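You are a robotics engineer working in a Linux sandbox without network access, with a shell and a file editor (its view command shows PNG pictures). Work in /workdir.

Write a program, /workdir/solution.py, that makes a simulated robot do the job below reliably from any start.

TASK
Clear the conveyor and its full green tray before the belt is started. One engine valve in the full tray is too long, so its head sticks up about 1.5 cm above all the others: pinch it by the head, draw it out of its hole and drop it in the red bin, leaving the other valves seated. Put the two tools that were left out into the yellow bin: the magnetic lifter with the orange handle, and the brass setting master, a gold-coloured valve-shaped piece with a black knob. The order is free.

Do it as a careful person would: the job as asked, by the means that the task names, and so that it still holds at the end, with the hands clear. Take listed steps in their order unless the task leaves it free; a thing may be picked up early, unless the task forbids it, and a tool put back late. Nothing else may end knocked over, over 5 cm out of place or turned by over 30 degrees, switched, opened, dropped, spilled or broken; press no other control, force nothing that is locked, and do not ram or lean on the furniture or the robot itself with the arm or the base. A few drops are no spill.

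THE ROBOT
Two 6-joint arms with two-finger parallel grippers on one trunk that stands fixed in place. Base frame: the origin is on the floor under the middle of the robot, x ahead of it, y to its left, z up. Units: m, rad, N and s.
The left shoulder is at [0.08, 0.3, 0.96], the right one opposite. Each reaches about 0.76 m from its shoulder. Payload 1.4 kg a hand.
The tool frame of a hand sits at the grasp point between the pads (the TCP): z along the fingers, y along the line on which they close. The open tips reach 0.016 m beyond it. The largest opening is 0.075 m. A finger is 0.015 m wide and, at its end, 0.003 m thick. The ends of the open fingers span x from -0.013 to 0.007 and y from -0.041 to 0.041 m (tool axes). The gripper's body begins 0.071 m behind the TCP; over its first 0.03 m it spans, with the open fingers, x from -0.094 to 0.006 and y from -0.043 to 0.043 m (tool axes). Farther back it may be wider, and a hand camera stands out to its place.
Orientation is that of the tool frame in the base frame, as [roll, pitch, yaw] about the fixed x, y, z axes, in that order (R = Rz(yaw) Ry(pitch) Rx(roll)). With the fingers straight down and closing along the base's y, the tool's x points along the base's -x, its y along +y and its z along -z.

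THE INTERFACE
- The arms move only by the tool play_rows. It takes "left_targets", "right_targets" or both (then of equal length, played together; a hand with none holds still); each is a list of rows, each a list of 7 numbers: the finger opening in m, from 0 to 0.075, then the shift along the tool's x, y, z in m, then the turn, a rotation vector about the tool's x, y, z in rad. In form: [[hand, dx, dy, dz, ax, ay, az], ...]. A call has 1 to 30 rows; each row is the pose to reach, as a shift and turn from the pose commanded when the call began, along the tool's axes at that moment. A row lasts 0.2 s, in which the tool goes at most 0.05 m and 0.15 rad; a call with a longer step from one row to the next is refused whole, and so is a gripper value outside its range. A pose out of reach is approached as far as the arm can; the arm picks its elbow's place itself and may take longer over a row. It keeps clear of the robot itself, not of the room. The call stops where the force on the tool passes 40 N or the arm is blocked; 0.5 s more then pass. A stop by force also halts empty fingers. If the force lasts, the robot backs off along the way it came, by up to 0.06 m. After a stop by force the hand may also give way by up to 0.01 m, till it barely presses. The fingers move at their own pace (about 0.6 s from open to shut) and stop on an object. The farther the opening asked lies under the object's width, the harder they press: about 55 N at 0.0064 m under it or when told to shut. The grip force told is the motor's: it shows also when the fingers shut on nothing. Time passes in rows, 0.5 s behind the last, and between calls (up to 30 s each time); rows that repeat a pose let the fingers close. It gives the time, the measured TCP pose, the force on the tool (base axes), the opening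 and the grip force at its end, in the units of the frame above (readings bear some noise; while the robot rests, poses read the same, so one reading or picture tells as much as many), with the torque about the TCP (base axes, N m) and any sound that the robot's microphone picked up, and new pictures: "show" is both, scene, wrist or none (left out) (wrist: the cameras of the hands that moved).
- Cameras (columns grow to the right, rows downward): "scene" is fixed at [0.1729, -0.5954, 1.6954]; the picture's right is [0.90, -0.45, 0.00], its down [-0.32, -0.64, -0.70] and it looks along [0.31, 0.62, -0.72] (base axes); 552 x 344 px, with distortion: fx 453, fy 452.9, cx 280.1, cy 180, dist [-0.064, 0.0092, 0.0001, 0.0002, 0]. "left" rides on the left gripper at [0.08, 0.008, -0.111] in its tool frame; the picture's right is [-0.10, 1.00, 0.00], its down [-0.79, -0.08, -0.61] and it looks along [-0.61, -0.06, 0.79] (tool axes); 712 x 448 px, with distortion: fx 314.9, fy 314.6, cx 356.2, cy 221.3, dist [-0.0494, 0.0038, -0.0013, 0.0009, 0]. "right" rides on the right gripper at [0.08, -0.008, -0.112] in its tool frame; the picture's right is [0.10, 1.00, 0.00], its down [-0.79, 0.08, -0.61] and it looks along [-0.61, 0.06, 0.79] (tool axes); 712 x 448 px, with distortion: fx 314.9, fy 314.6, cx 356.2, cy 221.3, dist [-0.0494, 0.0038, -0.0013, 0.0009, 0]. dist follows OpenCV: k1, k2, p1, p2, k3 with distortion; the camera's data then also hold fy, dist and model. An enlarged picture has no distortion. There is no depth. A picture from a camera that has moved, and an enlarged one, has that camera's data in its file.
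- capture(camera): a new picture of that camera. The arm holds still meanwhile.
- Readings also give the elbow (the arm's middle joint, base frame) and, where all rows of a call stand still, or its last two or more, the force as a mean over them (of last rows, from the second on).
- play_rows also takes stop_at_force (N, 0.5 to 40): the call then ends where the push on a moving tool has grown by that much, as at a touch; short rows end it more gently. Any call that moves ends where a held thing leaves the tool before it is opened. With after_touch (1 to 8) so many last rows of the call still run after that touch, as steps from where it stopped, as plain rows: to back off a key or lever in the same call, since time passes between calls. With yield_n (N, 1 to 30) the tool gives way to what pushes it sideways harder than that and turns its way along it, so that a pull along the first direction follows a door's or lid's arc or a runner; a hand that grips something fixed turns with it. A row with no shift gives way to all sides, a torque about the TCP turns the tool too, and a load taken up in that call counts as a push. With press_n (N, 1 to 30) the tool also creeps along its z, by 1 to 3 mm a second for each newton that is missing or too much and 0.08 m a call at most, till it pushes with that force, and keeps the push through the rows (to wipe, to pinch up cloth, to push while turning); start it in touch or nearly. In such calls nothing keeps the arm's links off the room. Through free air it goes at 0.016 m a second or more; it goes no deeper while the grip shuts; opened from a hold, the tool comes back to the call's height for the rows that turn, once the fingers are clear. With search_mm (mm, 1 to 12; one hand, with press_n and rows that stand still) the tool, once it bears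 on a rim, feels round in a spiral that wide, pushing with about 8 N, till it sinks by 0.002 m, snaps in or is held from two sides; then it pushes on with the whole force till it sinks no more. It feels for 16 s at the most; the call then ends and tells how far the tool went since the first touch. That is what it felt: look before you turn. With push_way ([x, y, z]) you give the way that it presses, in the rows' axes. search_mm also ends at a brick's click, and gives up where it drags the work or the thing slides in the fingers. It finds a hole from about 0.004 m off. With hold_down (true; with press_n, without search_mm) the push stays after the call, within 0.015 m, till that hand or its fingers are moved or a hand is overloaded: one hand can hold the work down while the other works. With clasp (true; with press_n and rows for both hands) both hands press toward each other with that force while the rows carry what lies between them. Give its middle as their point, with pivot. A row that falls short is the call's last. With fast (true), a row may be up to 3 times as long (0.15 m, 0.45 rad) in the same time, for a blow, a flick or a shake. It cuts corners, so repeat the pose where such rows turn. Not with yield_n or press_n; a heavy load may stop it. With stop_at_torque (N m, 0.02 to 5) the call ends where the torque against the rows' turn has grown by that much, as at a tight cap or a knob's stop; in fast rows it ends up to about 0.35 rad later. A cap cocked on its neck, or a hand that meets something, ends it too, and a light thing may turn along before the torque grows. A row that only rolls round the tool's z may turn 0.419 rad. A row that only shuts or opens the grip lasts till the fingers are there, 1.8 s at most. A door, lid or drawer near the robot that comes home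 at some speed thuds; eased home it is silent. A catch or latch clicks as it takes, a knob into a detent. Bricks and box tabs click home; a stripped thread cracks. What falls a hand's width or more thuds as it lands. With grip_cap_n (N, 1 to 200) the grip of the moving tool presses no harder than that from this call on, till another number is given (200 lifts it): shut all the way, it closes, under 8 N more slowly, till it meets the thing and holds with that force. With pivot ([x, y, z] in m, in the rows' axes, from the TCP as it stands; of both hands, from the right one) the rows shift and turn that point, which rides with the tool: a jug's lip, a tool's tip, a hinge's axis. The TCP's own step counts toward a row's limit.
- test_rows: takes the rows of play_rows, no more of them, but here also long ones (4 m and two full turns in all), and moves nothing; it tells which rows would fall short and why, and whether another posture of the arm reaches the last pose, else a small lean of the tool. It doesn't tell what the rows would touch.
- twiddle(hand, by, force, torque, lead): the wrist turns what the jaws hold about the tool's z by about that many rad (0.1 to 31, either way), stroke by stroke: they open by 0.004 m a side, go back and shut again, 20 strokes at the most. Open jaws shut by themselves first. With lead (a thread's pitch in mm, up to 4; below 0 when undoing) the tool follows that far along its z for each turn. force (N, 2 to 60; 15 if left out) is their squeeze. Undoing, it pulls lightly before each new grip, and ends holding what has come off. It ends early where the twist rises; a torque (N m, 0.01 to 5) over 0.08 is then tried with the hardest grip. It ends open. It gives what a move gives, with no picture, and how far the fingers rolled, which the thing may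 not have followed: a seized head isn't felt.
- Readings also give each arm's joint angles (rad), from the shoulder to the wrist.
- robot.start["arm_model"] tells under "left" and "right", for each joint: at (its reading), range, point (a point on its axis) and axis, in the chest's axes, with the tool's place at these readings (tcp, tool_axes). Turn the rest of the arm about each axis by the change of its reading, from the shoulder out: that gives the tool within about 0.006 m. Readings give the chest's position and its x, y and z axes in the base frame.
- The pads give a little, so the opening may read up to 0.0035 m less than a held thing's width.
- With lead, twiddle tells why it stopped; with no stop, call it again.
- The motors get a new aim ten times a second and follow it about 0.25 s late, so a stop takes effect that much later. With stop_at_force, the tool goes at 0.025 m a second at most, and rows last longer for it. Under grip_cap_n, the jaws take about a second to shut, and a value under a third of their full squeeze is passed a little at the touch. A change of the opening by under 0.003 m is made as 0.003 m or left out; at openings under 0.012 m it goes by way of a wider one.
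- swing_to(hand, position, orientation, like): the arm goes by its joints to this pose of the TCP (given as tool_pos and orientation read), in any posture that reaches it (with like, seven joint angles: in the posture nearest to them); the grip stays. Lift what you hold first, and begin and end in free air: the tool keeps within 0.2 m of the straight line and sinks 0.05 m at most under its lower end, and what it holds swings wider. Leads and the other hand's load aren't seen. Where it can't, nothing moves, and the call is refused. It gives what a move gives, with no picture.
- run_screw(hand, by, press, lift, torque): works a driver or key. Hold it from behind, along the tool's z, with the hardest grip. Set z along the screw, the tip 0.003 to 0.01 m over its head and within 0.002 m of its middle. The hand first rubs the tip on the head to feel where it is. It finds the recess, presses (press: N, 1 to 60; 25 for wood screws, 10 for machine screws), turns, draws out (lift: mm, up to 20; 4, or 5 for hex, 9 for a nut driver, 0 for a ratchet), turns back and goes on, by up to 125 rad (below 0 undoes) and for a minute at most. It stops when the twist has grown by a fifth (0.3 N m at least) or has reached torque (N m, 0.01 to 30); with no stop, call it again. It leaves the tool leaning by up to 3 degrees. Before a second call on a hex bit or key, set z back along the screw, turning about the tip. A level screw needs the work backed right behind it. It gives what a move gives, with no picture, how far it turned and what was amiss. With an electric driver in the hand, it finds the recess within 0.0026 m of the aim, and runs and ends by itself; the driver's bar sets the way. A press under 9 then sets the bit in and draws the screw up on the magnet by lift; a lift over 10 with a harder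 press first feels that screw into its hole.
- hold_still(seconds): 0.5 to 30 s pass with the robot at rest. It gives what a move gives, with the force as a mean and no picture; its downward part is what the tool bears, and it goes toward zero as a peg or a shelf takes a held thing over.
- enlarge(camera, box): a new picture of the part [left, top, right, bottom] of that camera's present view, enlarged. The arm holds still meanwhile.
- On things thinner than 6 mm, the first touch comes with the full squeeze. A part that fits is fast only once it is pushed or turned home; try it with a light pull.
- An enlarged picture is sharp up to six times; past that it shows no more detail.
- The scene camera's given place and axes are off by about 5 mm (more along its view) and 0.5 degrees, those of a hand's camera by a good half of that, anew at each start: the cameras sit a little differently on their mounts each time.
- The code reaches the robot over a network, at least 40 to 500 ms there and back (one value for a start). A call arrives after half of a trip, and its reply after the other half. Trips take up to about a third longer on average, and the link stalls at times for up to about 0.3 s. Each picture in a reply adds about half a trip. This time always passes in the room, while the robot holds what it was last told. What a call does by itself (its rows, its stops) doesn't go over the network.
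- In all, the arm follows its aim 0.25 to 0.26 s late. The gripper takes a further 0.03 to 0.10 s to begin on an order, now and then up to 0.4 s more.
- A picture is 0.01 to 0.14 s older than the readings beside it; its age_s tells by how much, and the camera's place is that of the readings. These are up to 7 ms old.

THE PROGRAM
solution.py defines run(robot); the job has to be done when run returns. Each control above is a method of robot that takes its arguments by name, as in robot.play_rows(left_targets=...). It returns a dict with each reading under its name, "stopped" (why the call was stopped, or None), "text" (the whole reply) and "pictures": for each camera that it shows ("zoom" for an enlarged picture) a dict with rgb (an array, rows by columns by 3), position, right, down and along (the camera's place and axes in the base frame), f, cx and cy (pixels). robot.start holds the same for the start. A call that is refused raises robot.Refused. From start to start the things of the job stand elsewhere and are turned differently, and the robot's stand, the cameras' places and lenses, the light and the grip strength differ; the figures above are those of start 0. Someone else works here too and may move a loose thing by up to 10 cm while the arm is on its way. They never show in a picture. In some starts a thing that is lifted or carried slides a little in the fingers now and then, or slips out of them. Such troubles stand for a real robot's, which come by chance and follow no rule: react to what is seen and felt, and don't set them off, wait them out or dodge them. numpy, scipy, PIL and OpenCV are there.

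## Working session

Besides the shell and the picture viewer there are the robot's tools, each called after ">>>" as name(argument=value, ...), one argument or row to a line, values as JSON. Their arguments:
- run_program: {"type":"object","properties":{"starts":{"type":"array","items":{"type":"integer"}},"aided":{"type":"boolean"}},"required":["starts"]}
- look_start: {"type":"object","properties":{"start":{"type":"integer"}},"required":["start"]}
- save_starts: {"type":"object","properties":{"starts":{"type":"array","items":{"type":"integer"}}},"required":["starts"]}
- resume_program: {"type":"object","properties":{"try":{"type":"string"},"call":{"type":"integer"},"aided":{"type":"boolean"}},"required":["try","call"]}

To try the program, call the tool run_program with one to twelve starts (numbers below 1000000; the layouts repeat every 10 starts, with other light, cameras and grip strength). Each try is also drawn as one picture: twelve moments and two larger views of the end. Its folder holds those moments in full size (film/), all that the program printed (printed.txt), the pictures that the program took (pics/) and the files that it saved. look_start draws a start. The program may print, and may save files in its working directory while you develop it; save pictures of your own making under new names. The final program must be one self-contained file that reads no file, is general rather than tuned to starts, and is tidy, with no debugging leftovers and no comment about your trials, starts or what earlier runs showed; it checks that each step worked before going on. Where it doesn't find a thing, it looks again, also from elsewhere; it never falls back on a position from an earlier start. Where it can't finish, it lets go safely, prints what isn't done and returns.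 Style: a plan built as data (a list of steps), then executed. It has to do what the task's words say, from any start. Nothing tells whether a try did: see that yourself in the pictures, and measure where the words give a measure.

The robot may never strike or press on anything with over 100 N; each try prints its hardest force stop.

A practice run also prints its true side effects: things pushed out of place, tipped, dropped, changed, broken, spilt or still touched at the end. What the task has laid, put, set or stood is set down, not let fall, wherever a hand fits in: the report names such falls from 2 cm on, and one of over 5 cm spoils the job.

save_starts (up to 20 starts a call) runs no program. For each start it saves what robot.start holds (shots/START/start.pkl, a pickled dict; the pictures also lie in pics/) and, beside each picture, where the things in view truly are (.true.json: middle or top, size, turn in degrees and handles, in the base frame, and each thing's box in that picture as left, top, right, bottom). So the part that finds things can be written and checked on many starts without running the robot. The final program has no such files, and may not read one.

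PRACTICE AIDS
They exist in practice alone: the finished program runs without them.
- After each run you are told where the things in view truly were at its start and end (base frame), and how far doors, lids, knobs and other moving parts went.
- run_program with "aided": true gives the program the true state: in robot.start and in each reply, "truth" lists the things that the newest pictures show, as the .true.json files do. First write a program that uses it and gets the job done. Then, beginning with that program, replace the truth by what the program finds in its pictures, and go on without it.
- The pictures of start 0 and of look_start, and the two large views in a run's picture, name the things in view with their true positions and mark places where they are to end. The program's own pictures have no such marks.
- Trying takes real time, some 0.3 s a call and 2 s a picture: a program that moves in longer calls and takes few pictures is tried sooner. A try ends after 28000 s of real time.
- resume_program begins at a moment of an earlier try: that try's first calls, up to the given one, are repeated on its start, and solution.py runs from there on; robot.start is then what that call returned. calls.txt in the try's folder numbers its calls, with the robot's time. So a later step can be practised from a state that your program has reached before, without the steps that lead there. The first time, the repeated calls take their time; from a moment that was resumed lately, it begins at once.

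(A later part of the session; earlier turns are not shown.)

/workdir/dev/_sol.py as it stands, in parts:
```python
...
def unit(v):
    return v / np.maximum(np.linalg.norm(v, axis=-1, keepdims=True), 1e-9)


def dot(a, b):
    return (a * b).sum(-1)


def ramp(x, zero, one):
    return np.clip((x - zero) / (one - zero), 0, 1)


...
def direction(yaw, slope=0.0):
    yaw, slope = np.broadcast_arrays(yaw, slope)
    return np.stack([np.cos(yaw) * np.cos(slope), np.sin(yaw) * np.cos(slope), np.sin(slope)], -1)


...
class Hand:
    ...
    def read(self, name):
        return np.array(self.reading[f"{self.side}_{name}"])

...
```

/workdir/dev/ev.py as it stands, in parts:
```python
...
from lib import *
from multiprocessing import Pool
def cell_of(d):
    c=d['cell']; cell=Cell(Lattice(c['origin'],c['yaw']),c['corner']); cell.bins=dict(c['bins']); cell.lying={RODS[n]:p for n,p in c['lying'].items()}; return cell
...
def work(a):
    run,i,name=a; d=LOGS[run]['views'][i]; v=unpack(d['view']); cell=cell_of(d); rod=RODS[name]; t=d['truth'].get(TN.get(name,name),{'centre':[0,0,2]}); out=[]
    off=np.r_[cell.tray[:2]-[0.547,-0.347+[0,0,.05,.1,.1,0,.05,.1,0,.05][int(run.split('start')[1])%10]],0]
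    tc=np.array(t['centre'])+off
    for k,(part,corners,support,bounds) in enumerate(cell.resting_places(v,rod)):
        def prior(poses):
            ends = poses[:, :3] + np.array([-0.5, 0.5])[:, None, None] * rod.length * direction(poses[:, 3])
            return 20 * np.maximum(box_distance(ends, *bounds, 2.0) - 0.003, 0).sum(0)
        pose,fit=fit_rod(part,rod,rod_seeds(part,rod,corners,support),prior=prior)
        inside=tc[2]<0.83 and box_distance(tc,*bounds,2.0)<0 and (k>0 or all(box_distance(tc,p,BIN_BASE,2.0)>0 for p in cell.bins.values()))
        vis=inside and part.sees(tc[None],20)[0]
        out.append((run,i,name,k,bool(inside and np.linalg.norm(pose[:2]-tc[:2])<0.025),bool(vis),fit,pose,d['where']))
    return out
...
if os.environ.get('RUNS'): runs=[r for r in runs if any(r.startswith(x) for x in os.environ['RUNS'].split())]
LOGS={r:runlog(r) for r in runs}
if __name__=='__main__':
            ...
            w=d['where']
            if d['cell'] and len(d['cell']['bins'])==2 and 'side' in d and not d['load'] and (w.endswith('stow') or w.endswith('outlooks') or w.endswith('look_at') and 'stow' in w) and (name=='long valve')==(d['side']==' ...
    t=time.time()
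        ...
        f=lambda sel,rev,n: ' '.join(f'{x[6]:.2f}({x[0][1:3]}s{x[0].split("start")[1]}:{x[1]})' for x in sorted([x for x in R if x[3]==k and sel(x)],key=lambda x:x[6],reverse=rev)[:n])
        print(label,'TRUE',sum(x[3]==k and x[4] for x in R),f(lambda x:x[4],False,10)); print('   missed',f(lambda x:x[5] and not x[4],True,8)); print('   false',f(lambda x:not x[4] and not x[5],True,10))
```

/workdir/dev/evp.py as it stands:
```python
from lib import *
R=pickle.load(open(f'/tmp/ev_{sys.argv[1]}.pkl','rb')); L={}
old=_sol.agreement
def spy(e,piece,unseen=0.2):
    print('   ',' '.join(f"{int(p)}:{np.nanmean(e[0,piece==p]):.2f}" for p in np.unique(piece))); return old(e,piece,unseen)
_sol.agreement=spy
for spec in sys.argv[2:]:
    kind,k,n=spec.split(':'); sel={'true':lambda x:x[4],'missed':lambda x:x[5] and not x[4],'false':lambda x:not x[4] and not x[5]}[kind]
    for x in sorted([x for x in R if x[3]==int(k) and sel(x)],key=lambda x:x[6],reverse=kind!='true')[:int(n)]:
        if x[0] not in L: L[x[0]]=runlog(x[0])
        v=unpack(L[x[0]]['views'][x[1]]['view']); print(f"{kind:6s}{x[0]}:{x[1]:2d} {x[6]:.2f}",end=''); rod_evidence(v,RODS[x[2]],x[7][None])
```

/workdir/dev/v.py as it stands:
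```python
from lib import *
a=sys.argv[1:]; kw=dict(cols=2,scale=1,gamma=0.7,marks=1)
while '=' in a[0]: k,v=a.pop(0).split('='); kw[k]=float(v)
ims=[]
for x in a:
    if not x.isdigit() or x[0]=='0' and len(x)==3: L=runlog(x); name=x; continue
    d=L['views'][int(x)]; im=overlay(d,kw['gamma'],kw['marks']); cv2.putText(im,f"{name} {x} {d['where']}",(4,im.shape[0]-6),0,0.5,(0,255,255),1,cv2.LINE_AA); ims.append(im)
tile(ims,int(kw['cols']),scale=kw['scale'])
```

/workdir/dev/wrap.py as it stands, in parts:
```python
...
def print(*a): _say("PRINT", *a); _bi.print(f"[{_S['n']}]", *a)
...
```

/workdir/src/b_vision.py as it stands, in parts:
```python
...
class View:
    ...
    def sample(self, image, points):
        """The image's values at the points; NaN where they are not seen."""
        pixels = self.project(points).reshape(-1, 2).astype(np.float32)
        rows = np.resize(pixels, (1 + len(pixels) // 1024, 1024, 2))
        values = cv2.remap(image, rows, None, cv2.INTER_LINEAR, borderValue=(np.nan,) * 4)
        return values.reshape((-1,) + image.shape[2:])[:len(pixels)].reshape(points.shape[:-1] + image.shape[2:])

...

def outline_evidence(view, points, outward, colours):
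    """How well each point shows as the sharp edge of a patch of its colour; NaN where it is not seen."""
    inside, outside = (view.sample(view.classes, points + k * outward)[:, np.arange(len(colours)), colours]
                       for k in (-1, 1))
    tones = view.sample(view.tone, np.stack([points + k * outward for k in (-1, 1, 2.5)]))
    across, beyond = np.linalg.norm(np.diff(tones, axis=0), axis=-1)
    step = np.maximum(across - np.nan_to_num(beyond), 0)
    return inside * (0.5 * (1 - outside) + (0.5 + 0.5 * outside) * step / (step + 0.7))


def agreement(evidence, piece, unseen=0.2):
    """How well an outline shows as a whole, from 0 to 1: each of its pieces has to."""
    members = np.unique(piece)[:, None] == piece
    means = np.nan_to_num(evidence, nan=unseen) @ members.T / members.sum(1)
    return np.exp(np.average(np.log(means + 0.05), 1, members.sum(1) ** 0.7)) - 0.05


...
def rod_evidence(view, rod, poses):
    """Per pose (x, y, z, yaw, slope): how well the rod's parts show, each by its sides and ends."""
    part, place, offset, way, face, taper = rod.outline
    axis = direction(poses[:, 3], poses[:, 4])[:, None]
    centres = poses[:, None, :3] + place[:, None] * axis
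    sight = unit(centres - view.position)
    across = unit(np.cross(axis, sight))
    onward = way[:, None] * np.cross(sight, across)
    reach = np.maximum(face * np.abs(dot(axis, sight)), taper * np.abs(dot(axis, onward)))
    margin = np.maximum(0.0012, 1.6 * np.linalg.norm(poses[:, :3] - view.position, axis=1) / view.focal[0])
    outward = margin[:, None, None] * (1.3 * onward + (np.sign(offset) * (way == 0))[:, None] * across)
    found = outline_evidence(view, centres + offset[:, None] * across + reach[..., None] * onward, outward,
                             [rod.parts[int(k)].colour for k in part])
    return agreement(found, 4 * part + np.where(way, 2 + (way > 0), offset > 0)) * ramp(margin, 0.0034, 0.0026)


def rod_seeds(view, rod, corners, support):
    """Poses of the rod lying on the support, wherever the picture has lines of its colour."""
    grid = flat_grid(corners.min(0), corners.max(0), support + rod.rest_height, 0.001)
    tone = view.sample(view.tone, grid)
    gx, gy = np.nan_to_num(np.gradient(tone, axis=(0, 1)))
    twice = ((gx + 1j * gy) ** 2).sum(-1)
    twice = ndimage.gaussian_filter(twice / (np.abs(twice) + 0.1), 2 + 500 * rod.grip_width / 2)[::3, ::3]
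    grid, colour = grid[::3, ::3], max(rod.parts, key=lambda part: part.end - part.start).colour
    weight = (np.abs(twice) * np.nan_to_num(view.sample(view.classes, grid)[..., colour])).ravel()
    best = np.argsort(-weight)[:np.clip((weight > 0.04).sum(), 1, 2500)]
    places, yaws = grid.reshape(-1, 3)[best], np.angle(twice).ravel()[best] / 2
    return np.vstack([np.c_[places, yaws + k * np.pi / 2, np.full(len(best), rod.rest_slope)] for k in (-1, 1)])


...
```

View /tmp/m.png

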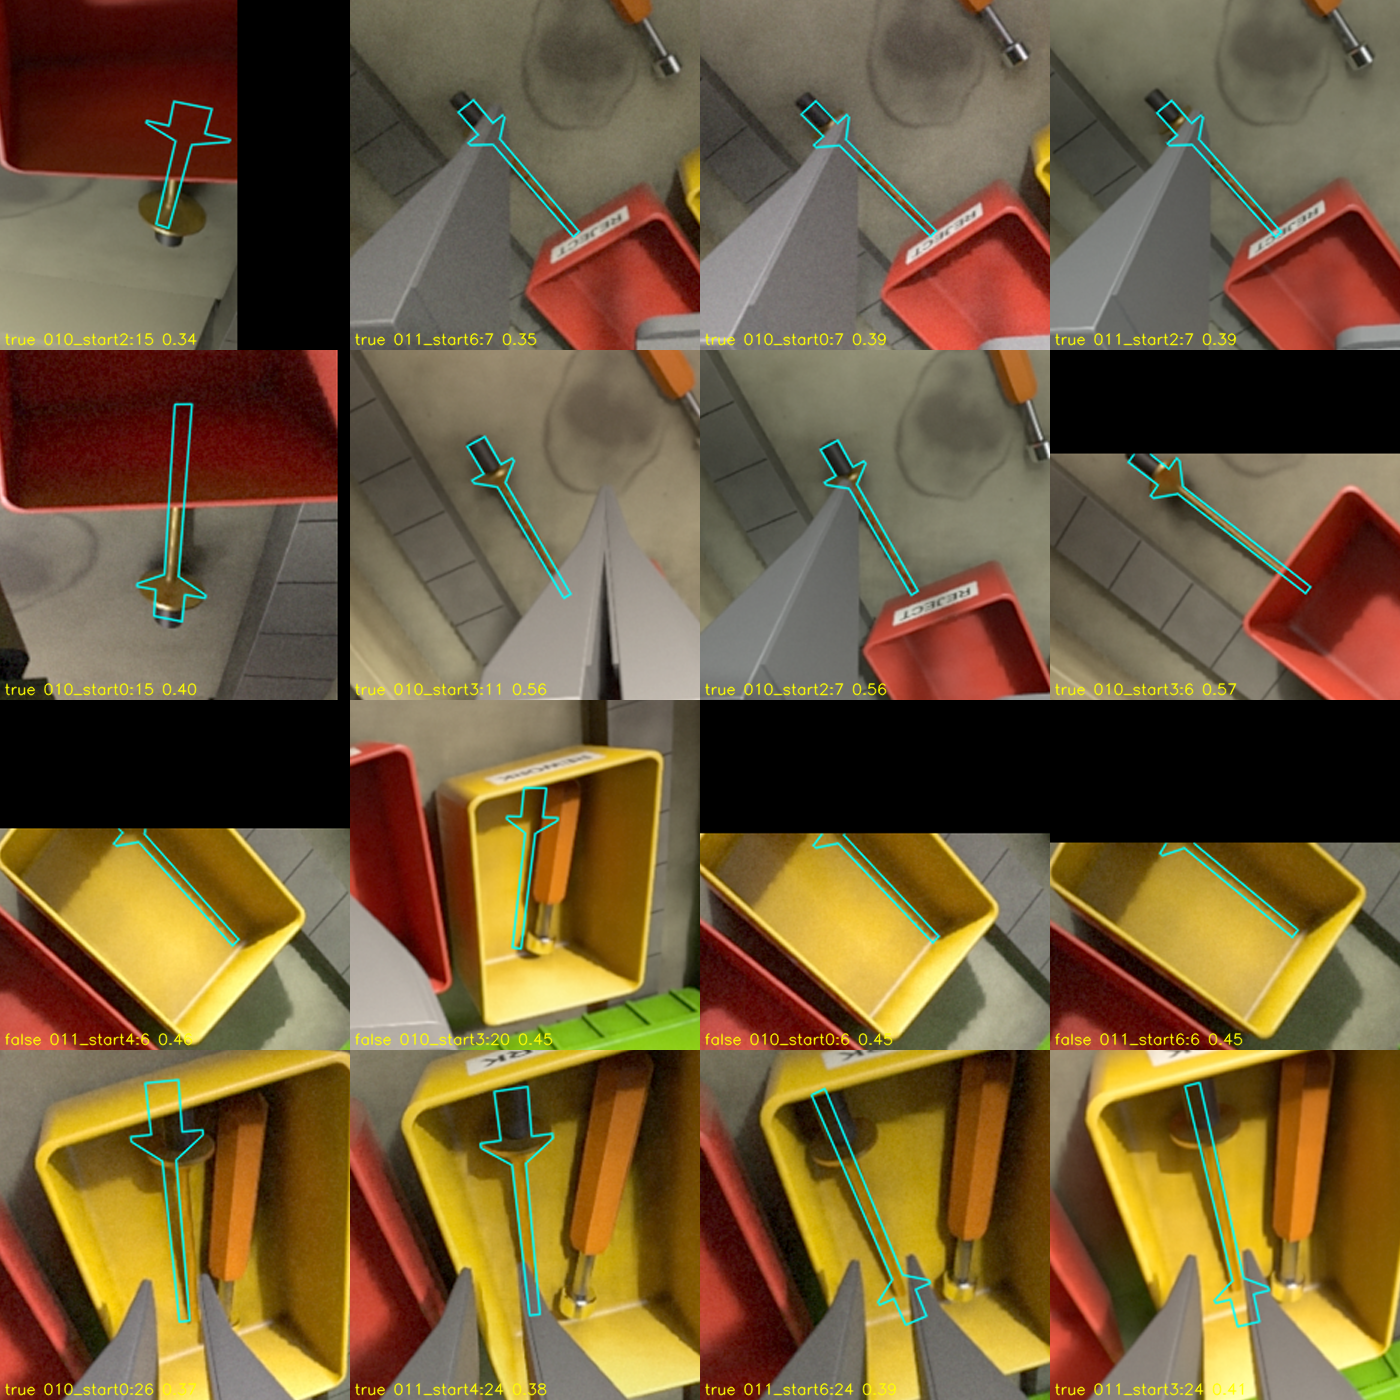

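```bash
cd /workdir; cp -r src /tmp/src_bak1; python3 - <<'EOF'
import re
s=open('src/b_vision.py').read()
old=s[s.index("def outline_evidence"):s.index("def agreement")]
new='''def outline_evidence(view, points, outward, colours, far_side=None):
    """How well each point shows as the sharp edge of a patch of its colour; NaN where it is not seen.

    A patch that is just a blend of what lies beside it and at its far side does not count.
    """
    inside, outside = (view.sample(view.classes, points + k * outward)[:, np.arange(len(colours)), colours]
                       for k in (-1, 1))
    inner, near, farther = view.sample(view.tone, np.stack([points + k * outward for k in (-1, 1, 2.5)]))
    span = 0 * near if far_side is None else np.nan_to_num(view.sample(view.tone, far_side) - near)
    blend = near + span * ramp(dot(inner - near, span) / (dot(span, span) + 1e-6), 0, 1)[..., None]
    step = np.maximum(np.linalg.norm(inner - blend, axis=-1) - np.nan_to_num(np.linalg.norm(farther - near, axis=-1)), 0)
    return inside * (0.5 * (1 - outside) + (0.5 + 0.5 * outside) * step / (step + 0.7))


'''
s=s.replace(old,new)
old=s[s.index("    outward = margin[:, None, None] * (1.3"):s.index("def rod_seeds")]
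new='''    margin = margin[:, None, None]
    forward, aside = centres + reach[..., None] * onward, offset[:, None] * across
    ahead, beside = 1.3 * margin * onward, margin * (np.sign(offset) * (way == 0))[:, None] * across
    found = outline_evidence(view, forward + aside, ahead + beside, [rod.parts[int(k)].colour for k in part],
                             forward - aside + ahead - beside)
    return agreement(found, 4 * part + np.where(way, 2 + (way > 0), offset > 0)) * ramp(margin.ravel(), 0.0034, 0.0026)


'''
s=s.replace(old,new)
open('src/b_vision.py','w').write(s)
EOF
cd dev; sed -i 's/^from lib import \*/from lib import *\nimport _sol/' evp.py; for n in valve master lifter; do python3 ev.py $n 2>&1 | tail -10; done; python3 evp.py valve false:0:4 false:1:4 false:2:3 true:1:5 2>&1 | grep -v "Warn\|print"
```

```text
16 views 21 s
belt TRUE 0 
   missed 
   false 0.65(10s2:6) 0.62(10s0:39) 0.62(11s3:6) 0.61(11s4:6) 0.61(10s3:6) 0.59(11s2:6) 0.57(10s0:6) 0.55(11s6:6) 0.48(11s4:42) 0.47(11s6:40)
red TRUE 6 0.29(11s4:49) 0.50(11s6:40) 0.52(11s3:37) 0.52(10s0:39) 0.53(11s3:44) 0.66(11s2:37)
   missed 
   false 0.46(11s4:6) 0.46(10s3:6) 0.46(11s3:6) 0.43(10s0:6) 0.43(11s2:6) 0.39(11s6:6) 0.38(10s2:6) 0.37(10s2:44) 0.29(11s4:42) 0.20(11s4:56)
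yellow TRUE 0 
   missed 
   false 0.47(10s3:6) 0.47(11s3:6) 0.46(11s2:6) 0.44(10s2:6) 0.43(10s0:6) 0.43(11s6:6) 0.41(11s4:6) 0.34(11s2:37) 0.32(11s4:49) 0.27(10s0:39)
47 views 39 s
belt TRUE 23 0.33(10s2:15) 0.34(11s6:7) 0.35(11s3:7) 0.38(10s0:7) 0.38(11s2:7) 0.39(10s0:15) 0.51(10s3:6) 0.53(10s3:11) 0.55(10s2:7) 0.55(10s0:18)
   missed 0.59(10s2:20) 0.58(10s2:24) 0.52(10s2:16) 0.43(10s2:6) 0.36(11s4:15)
   false 0.35(10s3:7) 0.34(11s4:7) 0.32(11s6:25) 0.32(10s0:27) 0.31(10s3:19) 0.30(11s2:15) 0.29(11s4:25) 0.28(10s0:17) 0.28(11s3:25) 0.28(11s4:24)
red TRUE 0 
   missed 
   false 0.24(11s2:24) 0.22(11s6:15) 0.21(10s0:26) 0.21(11s3:15) 0.21(11s6:24) 0.21(10s2:32) 0.20(11s3:24) 0.20(10s3:19) 0.20(10s2:16) 0.20(10s2:20)
yellow TRUE 8 0.30(11s3:25) 0.32(11s4:25) 0.33(11s6:25) 0.33(11s2:25) 0.33(10s0:27) 0.35(11s4:24) 0.37(11s3:24) 0.39(11s6:24)
   missed 0.39(11s2:24) 0.34(10s2:32) 0.33(10s0:26)
   false 0.36(10s3:20) 0.35(10s0:16) 0.35(11s6:16) 0.34(10s2:15) 0.33(11s6:15) 0.32(11s4:16) 0.31(10s0:15) 0.31(11s3:15) 0.31(11s3:16) 0.31(10s2:6)
47 views 33 s
belt TRUE 8 0.39(10s3:7) 0.42(11s3:7) 0.44(10s2:7) 0.45(11s6:7) 0.45(10s3:11) 0.46(11s2:7) 0.47(11s4:7) 0.47(10s0:7)
   missed 
   false 0.31(10s3:28) 0.31(10s3:20) 0.30(10s3:24) 0.30(10s0:18) 0.30(10s3:32) 0.29(10s2:24) 0.28(10s2:20) 0.28(11s2:16) 0.27(11s4:16) 0.26(11s6:16)
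red TRUE 0 
   missed 
   false 0.23(10s0:15) 0.23(11s4:16) 0.21(11s2:24) 0.20(11s2:15) 0.20(10s0:18) 0.20(10s2:16) 0.20(10s2:20) 0.20(10s2:24) 0.20(10s3:11) 0.20(10s3:24)
yellow TRUE 23 0.31(10s0:26) 0.36(11s2:24) 0.38(11s4:15) 0.39(11s3:24) 0.40(11s3:16) 0.41(11s6:15) 0.42(11s4:24) 0.42(10s3:19) 0.42(11s3:15) 0.42(11s6:24)
   missed 0.37(10s2:32)
   false 0.29(10s2:6) 0.20(11s6:7) 0.20(10s0:7) 0.20(10s0:18) 0.20(10s2:7) 0.20(10s2:16) 0.20(10s2:20) 0.20(10s2:24) 0.20(10s3:7) 0.20(10s3:24)
false 010_start2: 6 0.65    0:0.81 1:0.81 2:0.46 4:0.24 5:0.52 6:0.24 7:0.77
false 010_start0:39 0.62    0:0.69 1:0.78 2:0.73 4:0.37 5:nan 6:0.39 7:0.30
false 011_start3: 6 0.62    0:0.86 1:0.82 2:0.89 4:0.56 5:nan 6:0.18 7:0.28
false 011_start4: 6 0.61    0:0.87 1:0.84 2:0.66 4:0.81 5:nan 6:0.09 7:0.53
false 011_start4: 6 0.46    0:0.49 1:0.50 2:0.86 4:0.00 5:0.00 6:0.30 7:0.16
false 010_start3: 6 0.46    0:0.49 1:0.50 2:0.80 4:0.32 5:0.16 6:0.20 7:0.40
false 011_start3: 6 0.46    0:0.48 1:0.49 2:0.79 4:0.13 5:0.26 6:0.21 7:0.40
false 010_start0: 6 0.43    0:0.46 1:0.46 2:0.78 4:0.49 5:0.15 6:0.31 7:0.32
false 010_start3: 6 0.47    0:0.68 1:0.64 2:0.58 4:0.00 5:0.04 6:0.01 7:0.03
false 011_start3: 6 0.47    0:0.67 1:0.63 2:0.57 4:0.00 5:0.04 6:0.07 7:0.03
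false 011_start2: 6 0.46    0:0.66 1:0.63 2:0.53 4:0.00 5:0.16 6:0.05 7:0.06
true  011_start4:49 0.29    0:0.16 1:0.10 2:0.42 4:0.00 5:0.00 6:0.23 7:0.29
true  011_start6:40 0.50    0:0.61 1:0.46 2:nan 4:0.81 5:0.87 6:0.47 7:0.90
true  011_start3:37 0.52    0:0.65 1:0.55 2:nan 4:0.00 5:0.39 6:0.74 7:0.91
true  010_start0:39 0.52    0:0.58 1:0.43 2:0.34 4:0.54 5:0.59 6:0.74 7:0.90
true  011_start3:44 0.53    0:0.86 1:0.47 2:0.42 4:0.38 5:0.00 6:0.39 7:0.31
```

```bash
cd /workdir; python3 - <<'EOF'
s=open('dev/ev.py').read()
s=s.replace("cell=cell_of(d); rod","cell=cell_of(d); cell.bins=dict(LOGS[run]['views'][min(i+1,len(LOGS[run]['views'])-1)]['cell']['bins']); rod")
s=s.replace("LOGS={r:","runs=[r for r in runs if r!='010_start2']\nif os.environ.get('PATCH'): exec(open(os.environ['PATCH']).read(),vars(_sol))\nLOGS={r:").replace("from multiprocessing","import _sol\nfrom multiprocessing")
s=s.replace("False,10)); print('   missed',f(lambda x:x[5] and not x[4],True,8)); print('   false',f(lambda x:not x[4] and not x[5],True,10))","False,7),'| missed',f(lambda x:x[5] and not x[4],True,3),'| false',f(lambda x:not x[4] and not x[5],True,4))")
s=s.replace("w.endswith('stow') or","w.endswith('stow') and name=='long valve' or")
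open('dev/ev.py','w').write(s)
EOF
cd dev; cat > p1.py <<'EOF'
import os
BL=float(os.environ.get('BL',1)); PW=float(os.environ.get('PW',1)); SH=int(os.environ.get('SH',0))
def rod_evidence(view, rod, poses):
    part, place, offset, way, face, taper = rod.outline
    axis = direction(poses[:, 3], poses[:, 4])[:, None]
    centres = poses[:, None, :3] + place[:, None] * axis
    sight = unit(centres - view.position)
    across = unit(np.cross(axis, sight))
    onward = way[:, None] * np.cross(sight, across)
    reach = np.maximum(face * np.abs(dot(axis, sight)), taper * np.abs(dot(axis, onward)))
    margin = np.maximum(0.0012, 1.6 * np.linalg.norm(poses[:, :3] - view.position, axis=1) / view.focal[0])
    margin = margin[:, None, None]
    forward, aside = centres + reach[..., None] * onward, offset[:, None] * across
    ahead, beside = 1.3 * margin * onward, margin * (np.sign(offset) * (way == 0))[:, None] * across
    cols=[rod.parts[int(k)].colour for k in part]
    found = outline_evidence(view, forward + aside, ahead + beside, cols)
    if BL:
        f2=outline_evidence(view, forward + aside, ahead + beside, cols, forward - aside + ahead - beside)
        found=found+BL*(f2-found)*((way==0)&(part==np.argmax([p.end-p.start for p in rod.parts])) if SH else 1)
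    piece=4 * part + np.where(way, 2 + (way > 0), offset > 0)
    members = np.unique(piece)[:, None] == piece
    means = np.nan_to_num(found, nan=0.2) @ members.T / members.sum(1)
    w=members.sum(1)**0.7; pp=(np.unique(piece)//4).astype(int); w=w/np.bincount(pp,w)[pp]**PW
    return (np.exp(np.average(np.log(means + 0.05), 1, w)) - 0.05) * ramp(margin.ravel(), 0.0034, 0.0026)
EOF
for cfg in "0 0 0" "0 1 0" "1 1 1" ; do set -- $cfg; echo "== BL=$1 PW=$2 SH=$3"; for n in valve master lifter; do BL=$1 PW=$2 SH=$3 PATCH=p1.py python3 ev.py $n 2>&1 | tail -3 | grep -v "red TRUE 0"; done; done
```

```text
== BL=0 PW=0 SH=0
belt TRUE 0  | missed  | false 0.71(11s4:42) 0.68(11s6:40) 0.66(10s0:39) 0.64(11s3:6)
red TRUE 5 0.55(11s3:44) 0.60(11s3:37) 0.62(10s0:39) 0.62(11s6:40) 0.73(11s2:37) | missed  | false 0.64(11s3:6) 0.64(11s4:6) 0.64(10s0:6) 0.63(10s3:6)
yellow TRUE 0  | missed  | false 0.68(11s3:6) 0.67(10s3:6) 0.64(11s4:6) 0.61(11s6:6)
belt TRUE 20 0.28(10s0:16) 0.35(11s6:7) 0.38(11s2:7) 0.39(10s0:7) 0.56(10s3:11) 0.56(10s3:6) 0.61(10s0:18) | missed  | false 0.39(10s3:7) 0.38(11s3:7) 0.36(11s4:7) 0.26(11s6:25)
yellow TRUE 5 0.51(11s6:25) 0.51(11s3:25) 0.52(11s4:25) 0.52(10s0:27) 0.54(11s2:25) | missed  | false 0.46(11s4:6) 0.45(10s0:6) 0.45(11s6:6) 0.43(10s3:6)
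belt TRUE 7 0.57(10s3:7) 0.61(10s3:11) 0.61(11s3:7) 0.62(11s6:7) 0.63(11s4:7) 0.65(11s2:7) 0.66(10s0:7) | missed  | false 0.33(10s3:20) 0.33(10s3:28) 0.33(10s0:18) 0.32(10s3:24)
yellow TRUE 11 0.60(11s4:25) 0.62(11s6:16) 0.64(11s4:16) 0.65(10s3:20) 0.65(11s6:25) 0.66(11s2:25) 0.69(11s3:16) | missed  | false 0.23(10s0:6) 0.21(11s6:6) 0.21(11s6:7) 0.20(10s0:7)
== BL=0 PW=1 SH=0
belt TRUE 0  | missed  | false 0.63(10s0:6) 0.63(11s3:6) 0.62(11s2:6) 0.61(10s3:6)
red TRUE 5 0.57(11s3:44) 0.62(11s3:37) 0.66(10s0:39) 0.70(11s6:40) 0.74(11s2:37) | missed  | false 0.60(11s3:6) 0.59(11s4:6) 0.59(10s0:6) 0.58(11s6:6)
yellow TRUE 0  | missed  | false 0.64(11s3:6) 0.63(11s6:6) 0.61(11s4:6) 0.61(10s3:6)
belt TRUE 22 0.24(10s0:16) 0.30(11s6:7) 0.31(11s3:7) 0.31(10s3:7) 0.34(11s2:7) 0.45(10s0:7) 0.59(10s3:6) | missed  | false 0.27(11s4:7) 0.25(11s6:25) 0.24(10s0:17) 0.23(10s0:27)
yellow TRUE 5 0.46(11s6:25) 0.49(11s3:25) 0.49(11s4:25) 0.50(11s2:25) 0.53(10s0:27) | missed  | false 0.39(11s4:6) 0.37(11s6:6) 0.36(10s3:11) 0.35(10s0:6)
belt TRUE 7 0.59(10s3:7) 0.61(11s6:7) 0.61(11s3:7) 0.62(10s3:11) 0.62(10s0:7) 0.63(11s2:7) 0.64(11s4:7) | missed  | false 0.42(10s3:20) 0.42(10s3:28) 0.41(10s3:24) 0.41(10s0:18)
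yellow TRUE 11 0.60(11s6:16) 0.60(11s4:25) 0.62(11s2:25) 0.63(11s4:16) 0.64(10s3:20) 0.65(11s6:25) 0.69(11s3:16) | missed  | false 0.34(10s0:6) 0.29(11s3:6) 0.27(11s6:6) 0.23(10s3:11)
== BL=1 PW=1 SH=1
belt TRUE 0  | missed  | false 0.57(11s3:6) 0.56(10s0:6) 0.52(10s0:39) 0.50(11s2:37)
red TRUE 5 0.56(11s3:44) 0.58(11s3:37) 0.59(10s0:39) 0.63(11s6:40) 0.69(11s2:37) | missed  | false 0.50(10s3:6) 0.45(11s4:6) 0.44(11s2:6) 0.42(11s3:6)
yellow TRUE 0  | missed  | false 0.49(11s3:6) 0.40(11s4:49) 0.39(11s2:37) 0.31(11s2:6)
belt TRUE 22 0.24(10s0:16) 0.30(11s6:7) 0.31(11s3:7) 0.31(10s3:7) 0.34(11s2:7) 0.45(10s0:7) 0.56(10s3:6) | missed  | false 0.27(11s4:7) 0.24(10s0:17) 0.23(11s6:25) 0.23(11s4:25)
yellow TRUE 5 0.35(11s3:25) 0.38(11s6:25) 0.38(11s2:25) 0.38(11s4:25) 0.39(10s0:27) | missed  | false 0.31(11s3:16) 0.30(11s4:16) 0.29(11s6:16) 0.29(10s0:17)
belt TRUE 7 0.59(10s3:7) 0.60(11s4:7) 0.61(11s3:7) 0.61(11s6:7) 0.62(10s3:11) 0.62(10s0:7) 0.63(11s2:7) | missed  | false 0.42(10s3:20) 0.41(10s3:28) 0.41(10s3:24) 0.41(10s0:18)
yellow TRUE 11 0.58(11s4:25) 0.60(11s6:16) 0.60(11s3:16) 0.61(11s4:16) 0.61(11s2:25) 0.62(11s6:25) 0.64(10s3:20) | missed  | false 0.34(10s0:6) 0.29(11s3:6) 0.27(11s6:6) 0.23(10s3:11)
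```

```bash
cd /workdir; for s in 4 6; do echo == $s; awk '/stow>pick/{f=1} /calibrate/{f=0} f' runs/011_start$s/dbg.txt | grep -v "lock\|holes\|find_long\|  File\|\^\|fit_bin\|plan_\|view\|settle" | cut -c1-150 | head -75; done
```

```text
== 4
[ 19   56.0] fit_rod magnet [0.5871 0.3742 0.814  1.5491 0.    ] 0.53
[ 23   60.2] fit_rod magnet [0.587  0.373  0.814  1.5471 0.    ] 0.5
[ 30   66.7] fit_rod magnet [0.5882 0.3717 0.814  1.55   0.    ] 0.56
[ 31   68.7]   truth magnetic lifter [0.586, 0.378, 0.814] 180.0 90
[ 31   68.7] grip 0 -> 0.0198 58.0
[ 32   70.1]   truth magnetic lifter [0.578, 0.376, 0.857] 180.0 90
[ 33   70.9] fit_rod magnet [-0.016   0.0078  0.      0.0431  0.    ] 0.48
[ 33   70.9] load [-0.016  -0.      0.0078] [0.9991 0.     0.0431] world [0.5745 0.3723 0.8581]
[ 34   77.0]   truth magnetic lifter [0.594, 0.184, 0.915] 167.0 90
[ 35   78.0]   truth magnetic lifter [0.593, 0.184, 0.903] 167.0 90
[ 36   78.8] fit_rod magnet [-0.0158  0.0089  0.     -0.053   0.    ] 0.44
[ 36   78.8] load [-0.0158  0.      0.0089] [ 0.9986 -0.     -0.053 ] world [0.5917 0.1803 0.9019]
[ 37   84.4]   truth magnetic lifter [0.599, 0.185, 0.902] 173.0 91
[ 38   85.2]   truth magnetic lifter [0.598, 0.187, 0.892] 174.0 92
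[ 39   86.0] fit_rod magnet [-0.0172  0.0061  0.      0.0175  0.    ] 0.37
[ 39   86.0] load [-0.0172 -0.      0.0061] [0.9998 0.     0.0175] world [0.5944 0.1822 0.8934]
[ 40   91.8]   truth magnetic lifter [0.619, 0.184, 0.831] 166.0 92
[ 41   92.6]   truth magnetic lifter [0.619, 0.184, 0.824] 166.0 92
[ 42   93.4] fit_rod magnet [-0.0244  0.0045  0.      0.0617  0.    ] 0.41
[ 42   93.4] load [-0.0244 -0.      0.0045] [0.9981 0.     0.0617] world [0.6137 0.1705 0.827 ]
[ 43   96.5]   truth magnetic lifter [0.618, 0.183, 0.818] 163.0 90
[ 43   96.5] grip 0.0298 -> 0.0298 0.1
[ 45   99.1] fit_rod magnet [0.6158 0.1788 0.818  1.2586 0.    ] 0.56
[ 47  103.9] fit_rod brass  [0.4651 0.3114 0.8145 1.5801 0.108 ] 0.64
[ 47  103.9] fit_rod brass  [0.5974 0.1917 0.8185 1.3184 0.108 ] 0.38
[ 48  118.0] grip 0.0288 -> 0.0298 0.1
[ 51  121.8] fit_rod brass  [0.4636 0.3116 0.8145 1.5725 0.108 ] 0.56
[ 53  124.8] fit_rod brass  [0.4629 0.3111 0.8145 1.5521 0.108 ] 0.64
[ 55  127.3] fit_rod brass  [0.4638 0.3104 0.8145 1.5581 0.108 ] 0.68
[ 56  129.1] grip 0 -> 0.0042 57.9
[ 57  130.5]   truth brass setting master [0.448, 0.318, 0.862] 179.0 84
[ 58  131.4] fit_rod brass  [-0.0151  0.008   0.     -0.1377  0.    ] 0.39
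[ 58  131.4] load [-0.0151 -0.      0.008 ] [ 0.9905 -0.     -0.1373] world [0.4437 0.3101 0.8622]
[ 59  137.0]   truth brass setting master [0.563, 0.197, 0.91] 171.0 89
[ 60  137.8]   truth brass setting master [0.564, 0.196, 0.905] 171.0 89
[ 61  138.6] fit_rod brass  [-0.016   0.0086  0.     -0.0938  0.    ] 0.37
[ 61  138.6] load [-0.016   0.      0.0086] [ 0.9956 -0.     -0.0937] world [0.5606 0.1873 0.9045]
[ 62  144.2]   truth brass setting master [0.571, 0.199, 0.895] 171.0 87
[ 63  144.9]   truth brass setting master [0.569, 0.197, 0.896] 170.0 87
[ 64  145.7] fit_rod brass  [-0.0159  0.0087  0.     -0.0942  0.    ] 0.37
[ 64  145.7] load [-0.0159  0.      0.0087] [ 0.9956 -0.     -0.094 ] world [0.5658 0.1859 0.8959]
[ 65  151.7]   truth brass setting master [0.59, 0.192, 0.83] 170.0 86
[ 66  152.6]   truth brass setting master [0.591, 0.191, 0.826] 170.0 86
[ 67  153.4] load [-0.0159  0.      0.0087] [ 0.9956 -0.     -0.094 ] world [0.5876 0.1797 0.8266]
[ 68  156.3]   truth brass setting master [0.594, 0.187, 0.818] 169.0 84
[ 68  156.3] grip 0.0142 -> 0.0141 0.1
[ 69  158.1]   truth brass setting master [0.584, 0.188, 0.818] 167.0 83
[ 70  158.9] fit_rod brass  [ 0.5434  0.1693  0.8145 -1.5876  0.108 ] 0.28
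[ 70  158.9] fit_rod brass  [0.581  0.1757 0.8185 1.4453 0.108 ] 0.38
[ 72  164.7] fit_rod brass  [ 0.5411  0.1466  0.8145 -1.5615  0.108 ] 0.26
[ 72  164.7] fit_rod brass  [0.5814 0.1801 0.8185 1.4654 0.108 ] 0.52
== 6
[ 17   58.6] fit_rod magnet [0.5896 0.3456 0.814  1.5604 0.    ] 0.46
[ 20   62.5] fit_rod magnet [0.5904 0.343  0.814  1.5593 0.    ] 0.49
[ 23   66.0] fit_rod magnet [0.5915 0.3425 0.814  1.5642 0.    ] 0.55
[ 24   68.1] grip 0 -> 0.0198 56.0
[ 25   69.6]   truth magnetic lifter [0.572, 0.328, 0.856] 180.0 90
[ 26   70.4] fit_rod magnet [-0.0003  0.0085  0.     -0.0634  0.    ] 0.54
[ 26   70.4] load [-0.0003 -0.      0.0085] [ 0.998  -0.     -0.0633] world [0.5741 0.341  0.8571]
[ 27   76.8]   truth magnetic lifter [0.598, 0.142, 0.915] 170.0 93
[ 28   77.6]   truth magnetic lifter [0.601, 0.141, 0.912] 171.0 93
[ 29   78.5] fit_rod magnet [-0.0003  0.0075  0.     -0.0881  0.    ] 0.52
[ 29   78.5] load [-0.0003 -0.      0.0075] [ 0.9961 -0.     -0.088 ] world [0.6033 0.155  0.9123]
[ 30   83.5]   truth magnetic lifter [0.602, 0.138, 0.9] 171.0 95
[ 31   84.4]   truth magnetic lifter [0.6, 0.139, 0.89] 170.0 94
[ 33   86.1]   truth magnetic lifter [0.6, 0.139, 0.893] 170.0 94
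[ 34   87.0] fit_rod magnet [-0.0001  0.0072  0.     -0.0865  0.    ] 0.49
[ 34   87.0] load [-0.0001 -0.      0.0072] [ 0.9963 -0.     -0.0864] world [0.6036 0.1545 0.8942]
[ 35   93.9]   truth magnetic lifter [0.625, 0.133, 0.84] 172.0 95
[ 36   94.8]   truth magnetic lifter [0.624, 0.134, 0.827] 172.0 94
[ 37   95.6] fit_rod magnet [-0.0013  0.0064  0.     -0.1226  0.    ] 0.46
[ 37   95.6] load [-0.0013 -0.      0.0064] [ 0.9925 -0.     -0.1223] world [0.6259 0.1481 0.8296]
[ 38   99.6]   truth magnetic lifter [0.633, 0.131, 0.818] 170.0 90
[ 38   99.6] grip 0.0298 -> 0.0297 0.1
[ 39  101.5]   truth magnetic lifter [0.631, 0.132, 0.818] 170.0 90
[ 40  102.4] fit_rod magnet [0.6342 0.1491 0.818  1.3921 0.    ] 0.58
[ 42  107.5] fit_rod brass  [0.471  0.2825 0.8145 1.5882 0.108 ] 0.64
[ 42  107.5] fit_rod brass  [0.6142 0.1602 0.8185 1.4682 0.108 ] 0.43
[ 43  122.3] grip 0.0342 -> 0.0347 0.1
[ 46  126.3] fit_rod brass  [0.4667 0.2817 0.8145 1.5495 0.108 ] 0.58
[ 48  129.2] fit_rod brass  [0.4683 0.2806 0.8145 1.56   0.108 ] 0.67
[ 51  132.7] fit_rod brass  [0.4694 0.2798 0.8145 1.5745 0.108 ] 0.66
[ 52  134.8] grip 0 -> 0.0041 56.0
[ 53  136.3]   truth brass setting master [0.448, 0.27, 0.861] 179.0 83
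[ 54  137.2] fit_rod brass  [-0.0149  0.0076  0.     -0.1626  0.    ] 0.38
[ 54  137.2] load [-0.0149  0.      0.0076] [ 0.9868 -0.     -0.1619] world [0.4495 0.2819 0.8621]
[ 55  143.0]   truth brass setting master [0.569, 0.146, 0.915] 173.0 89
[ 56  143.9]   truth brass setting master [0.572, 0.145, 0.905] 173.0 89
[ 57  144.8] fit_rod brass  [-0.0157  0.0084  0.     -0.1166  0.    ] 0.32
[ 57  144.8] load [-0.0149  0.      0.0076] [ 0.9868 -0.     -0.1619] world [0.5738 0.156  0.9064]
[ 58  150.8]   truth brass setting master [0.578, 0.142, 0.897] 174.0 89
[ 60  152.5] fit_rod brass  [-0.0162  0.0078  0.     -0.0941  0.    ] 0.37
[ 60  152.5] load [-0.0162  0.      0.0078] [ 0.9956 -0.     -0.094 ] world [0.5795 0.1527 0.8979]
[ 61  158.7]   truth brass setting master [0.599, 0.139, 0.826] 175.0 88
[ 62  159.5] fit_rod brass  [-0.0329  0.0064  0.      0.003   0.    ] 0.25
[ 62  159.5] load [-0.0162  0.      0.0078] [ 0.9956 -0.     -0.094 ] world [0.6005 0.1489 0.8273]
[ 63  163.3]   truth brass setting master [0.599, 0.136, 0.818] 173.0 83
[ 63  163.3] grip 0.0141 -> 0.0143 0.1
[ 64  165.3]   truth brass setting master [0.583, 0.136, 0.818] 20.0 83
[ 65  166.2] fit_rod brass  [ 0.5859  0.1442  0.8185 -1.4281  0.108 ] 0.39
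[ 67  171.8] fit_rod brass  [ 0.5491  0.118   0.8145 -1.5631  0.108 ] 0.26
[ 67  171.8] fit_rod brass  [0.5866 0.151  0.8185 1.697  0.108 ] 0.51
```

```bash
cd /workdir/dev; python3 v.py cols=3 scale=0.8 011_start4 9 10 11 12 14 18 19 20 21 22 23 24
```

```text
(no output)
```

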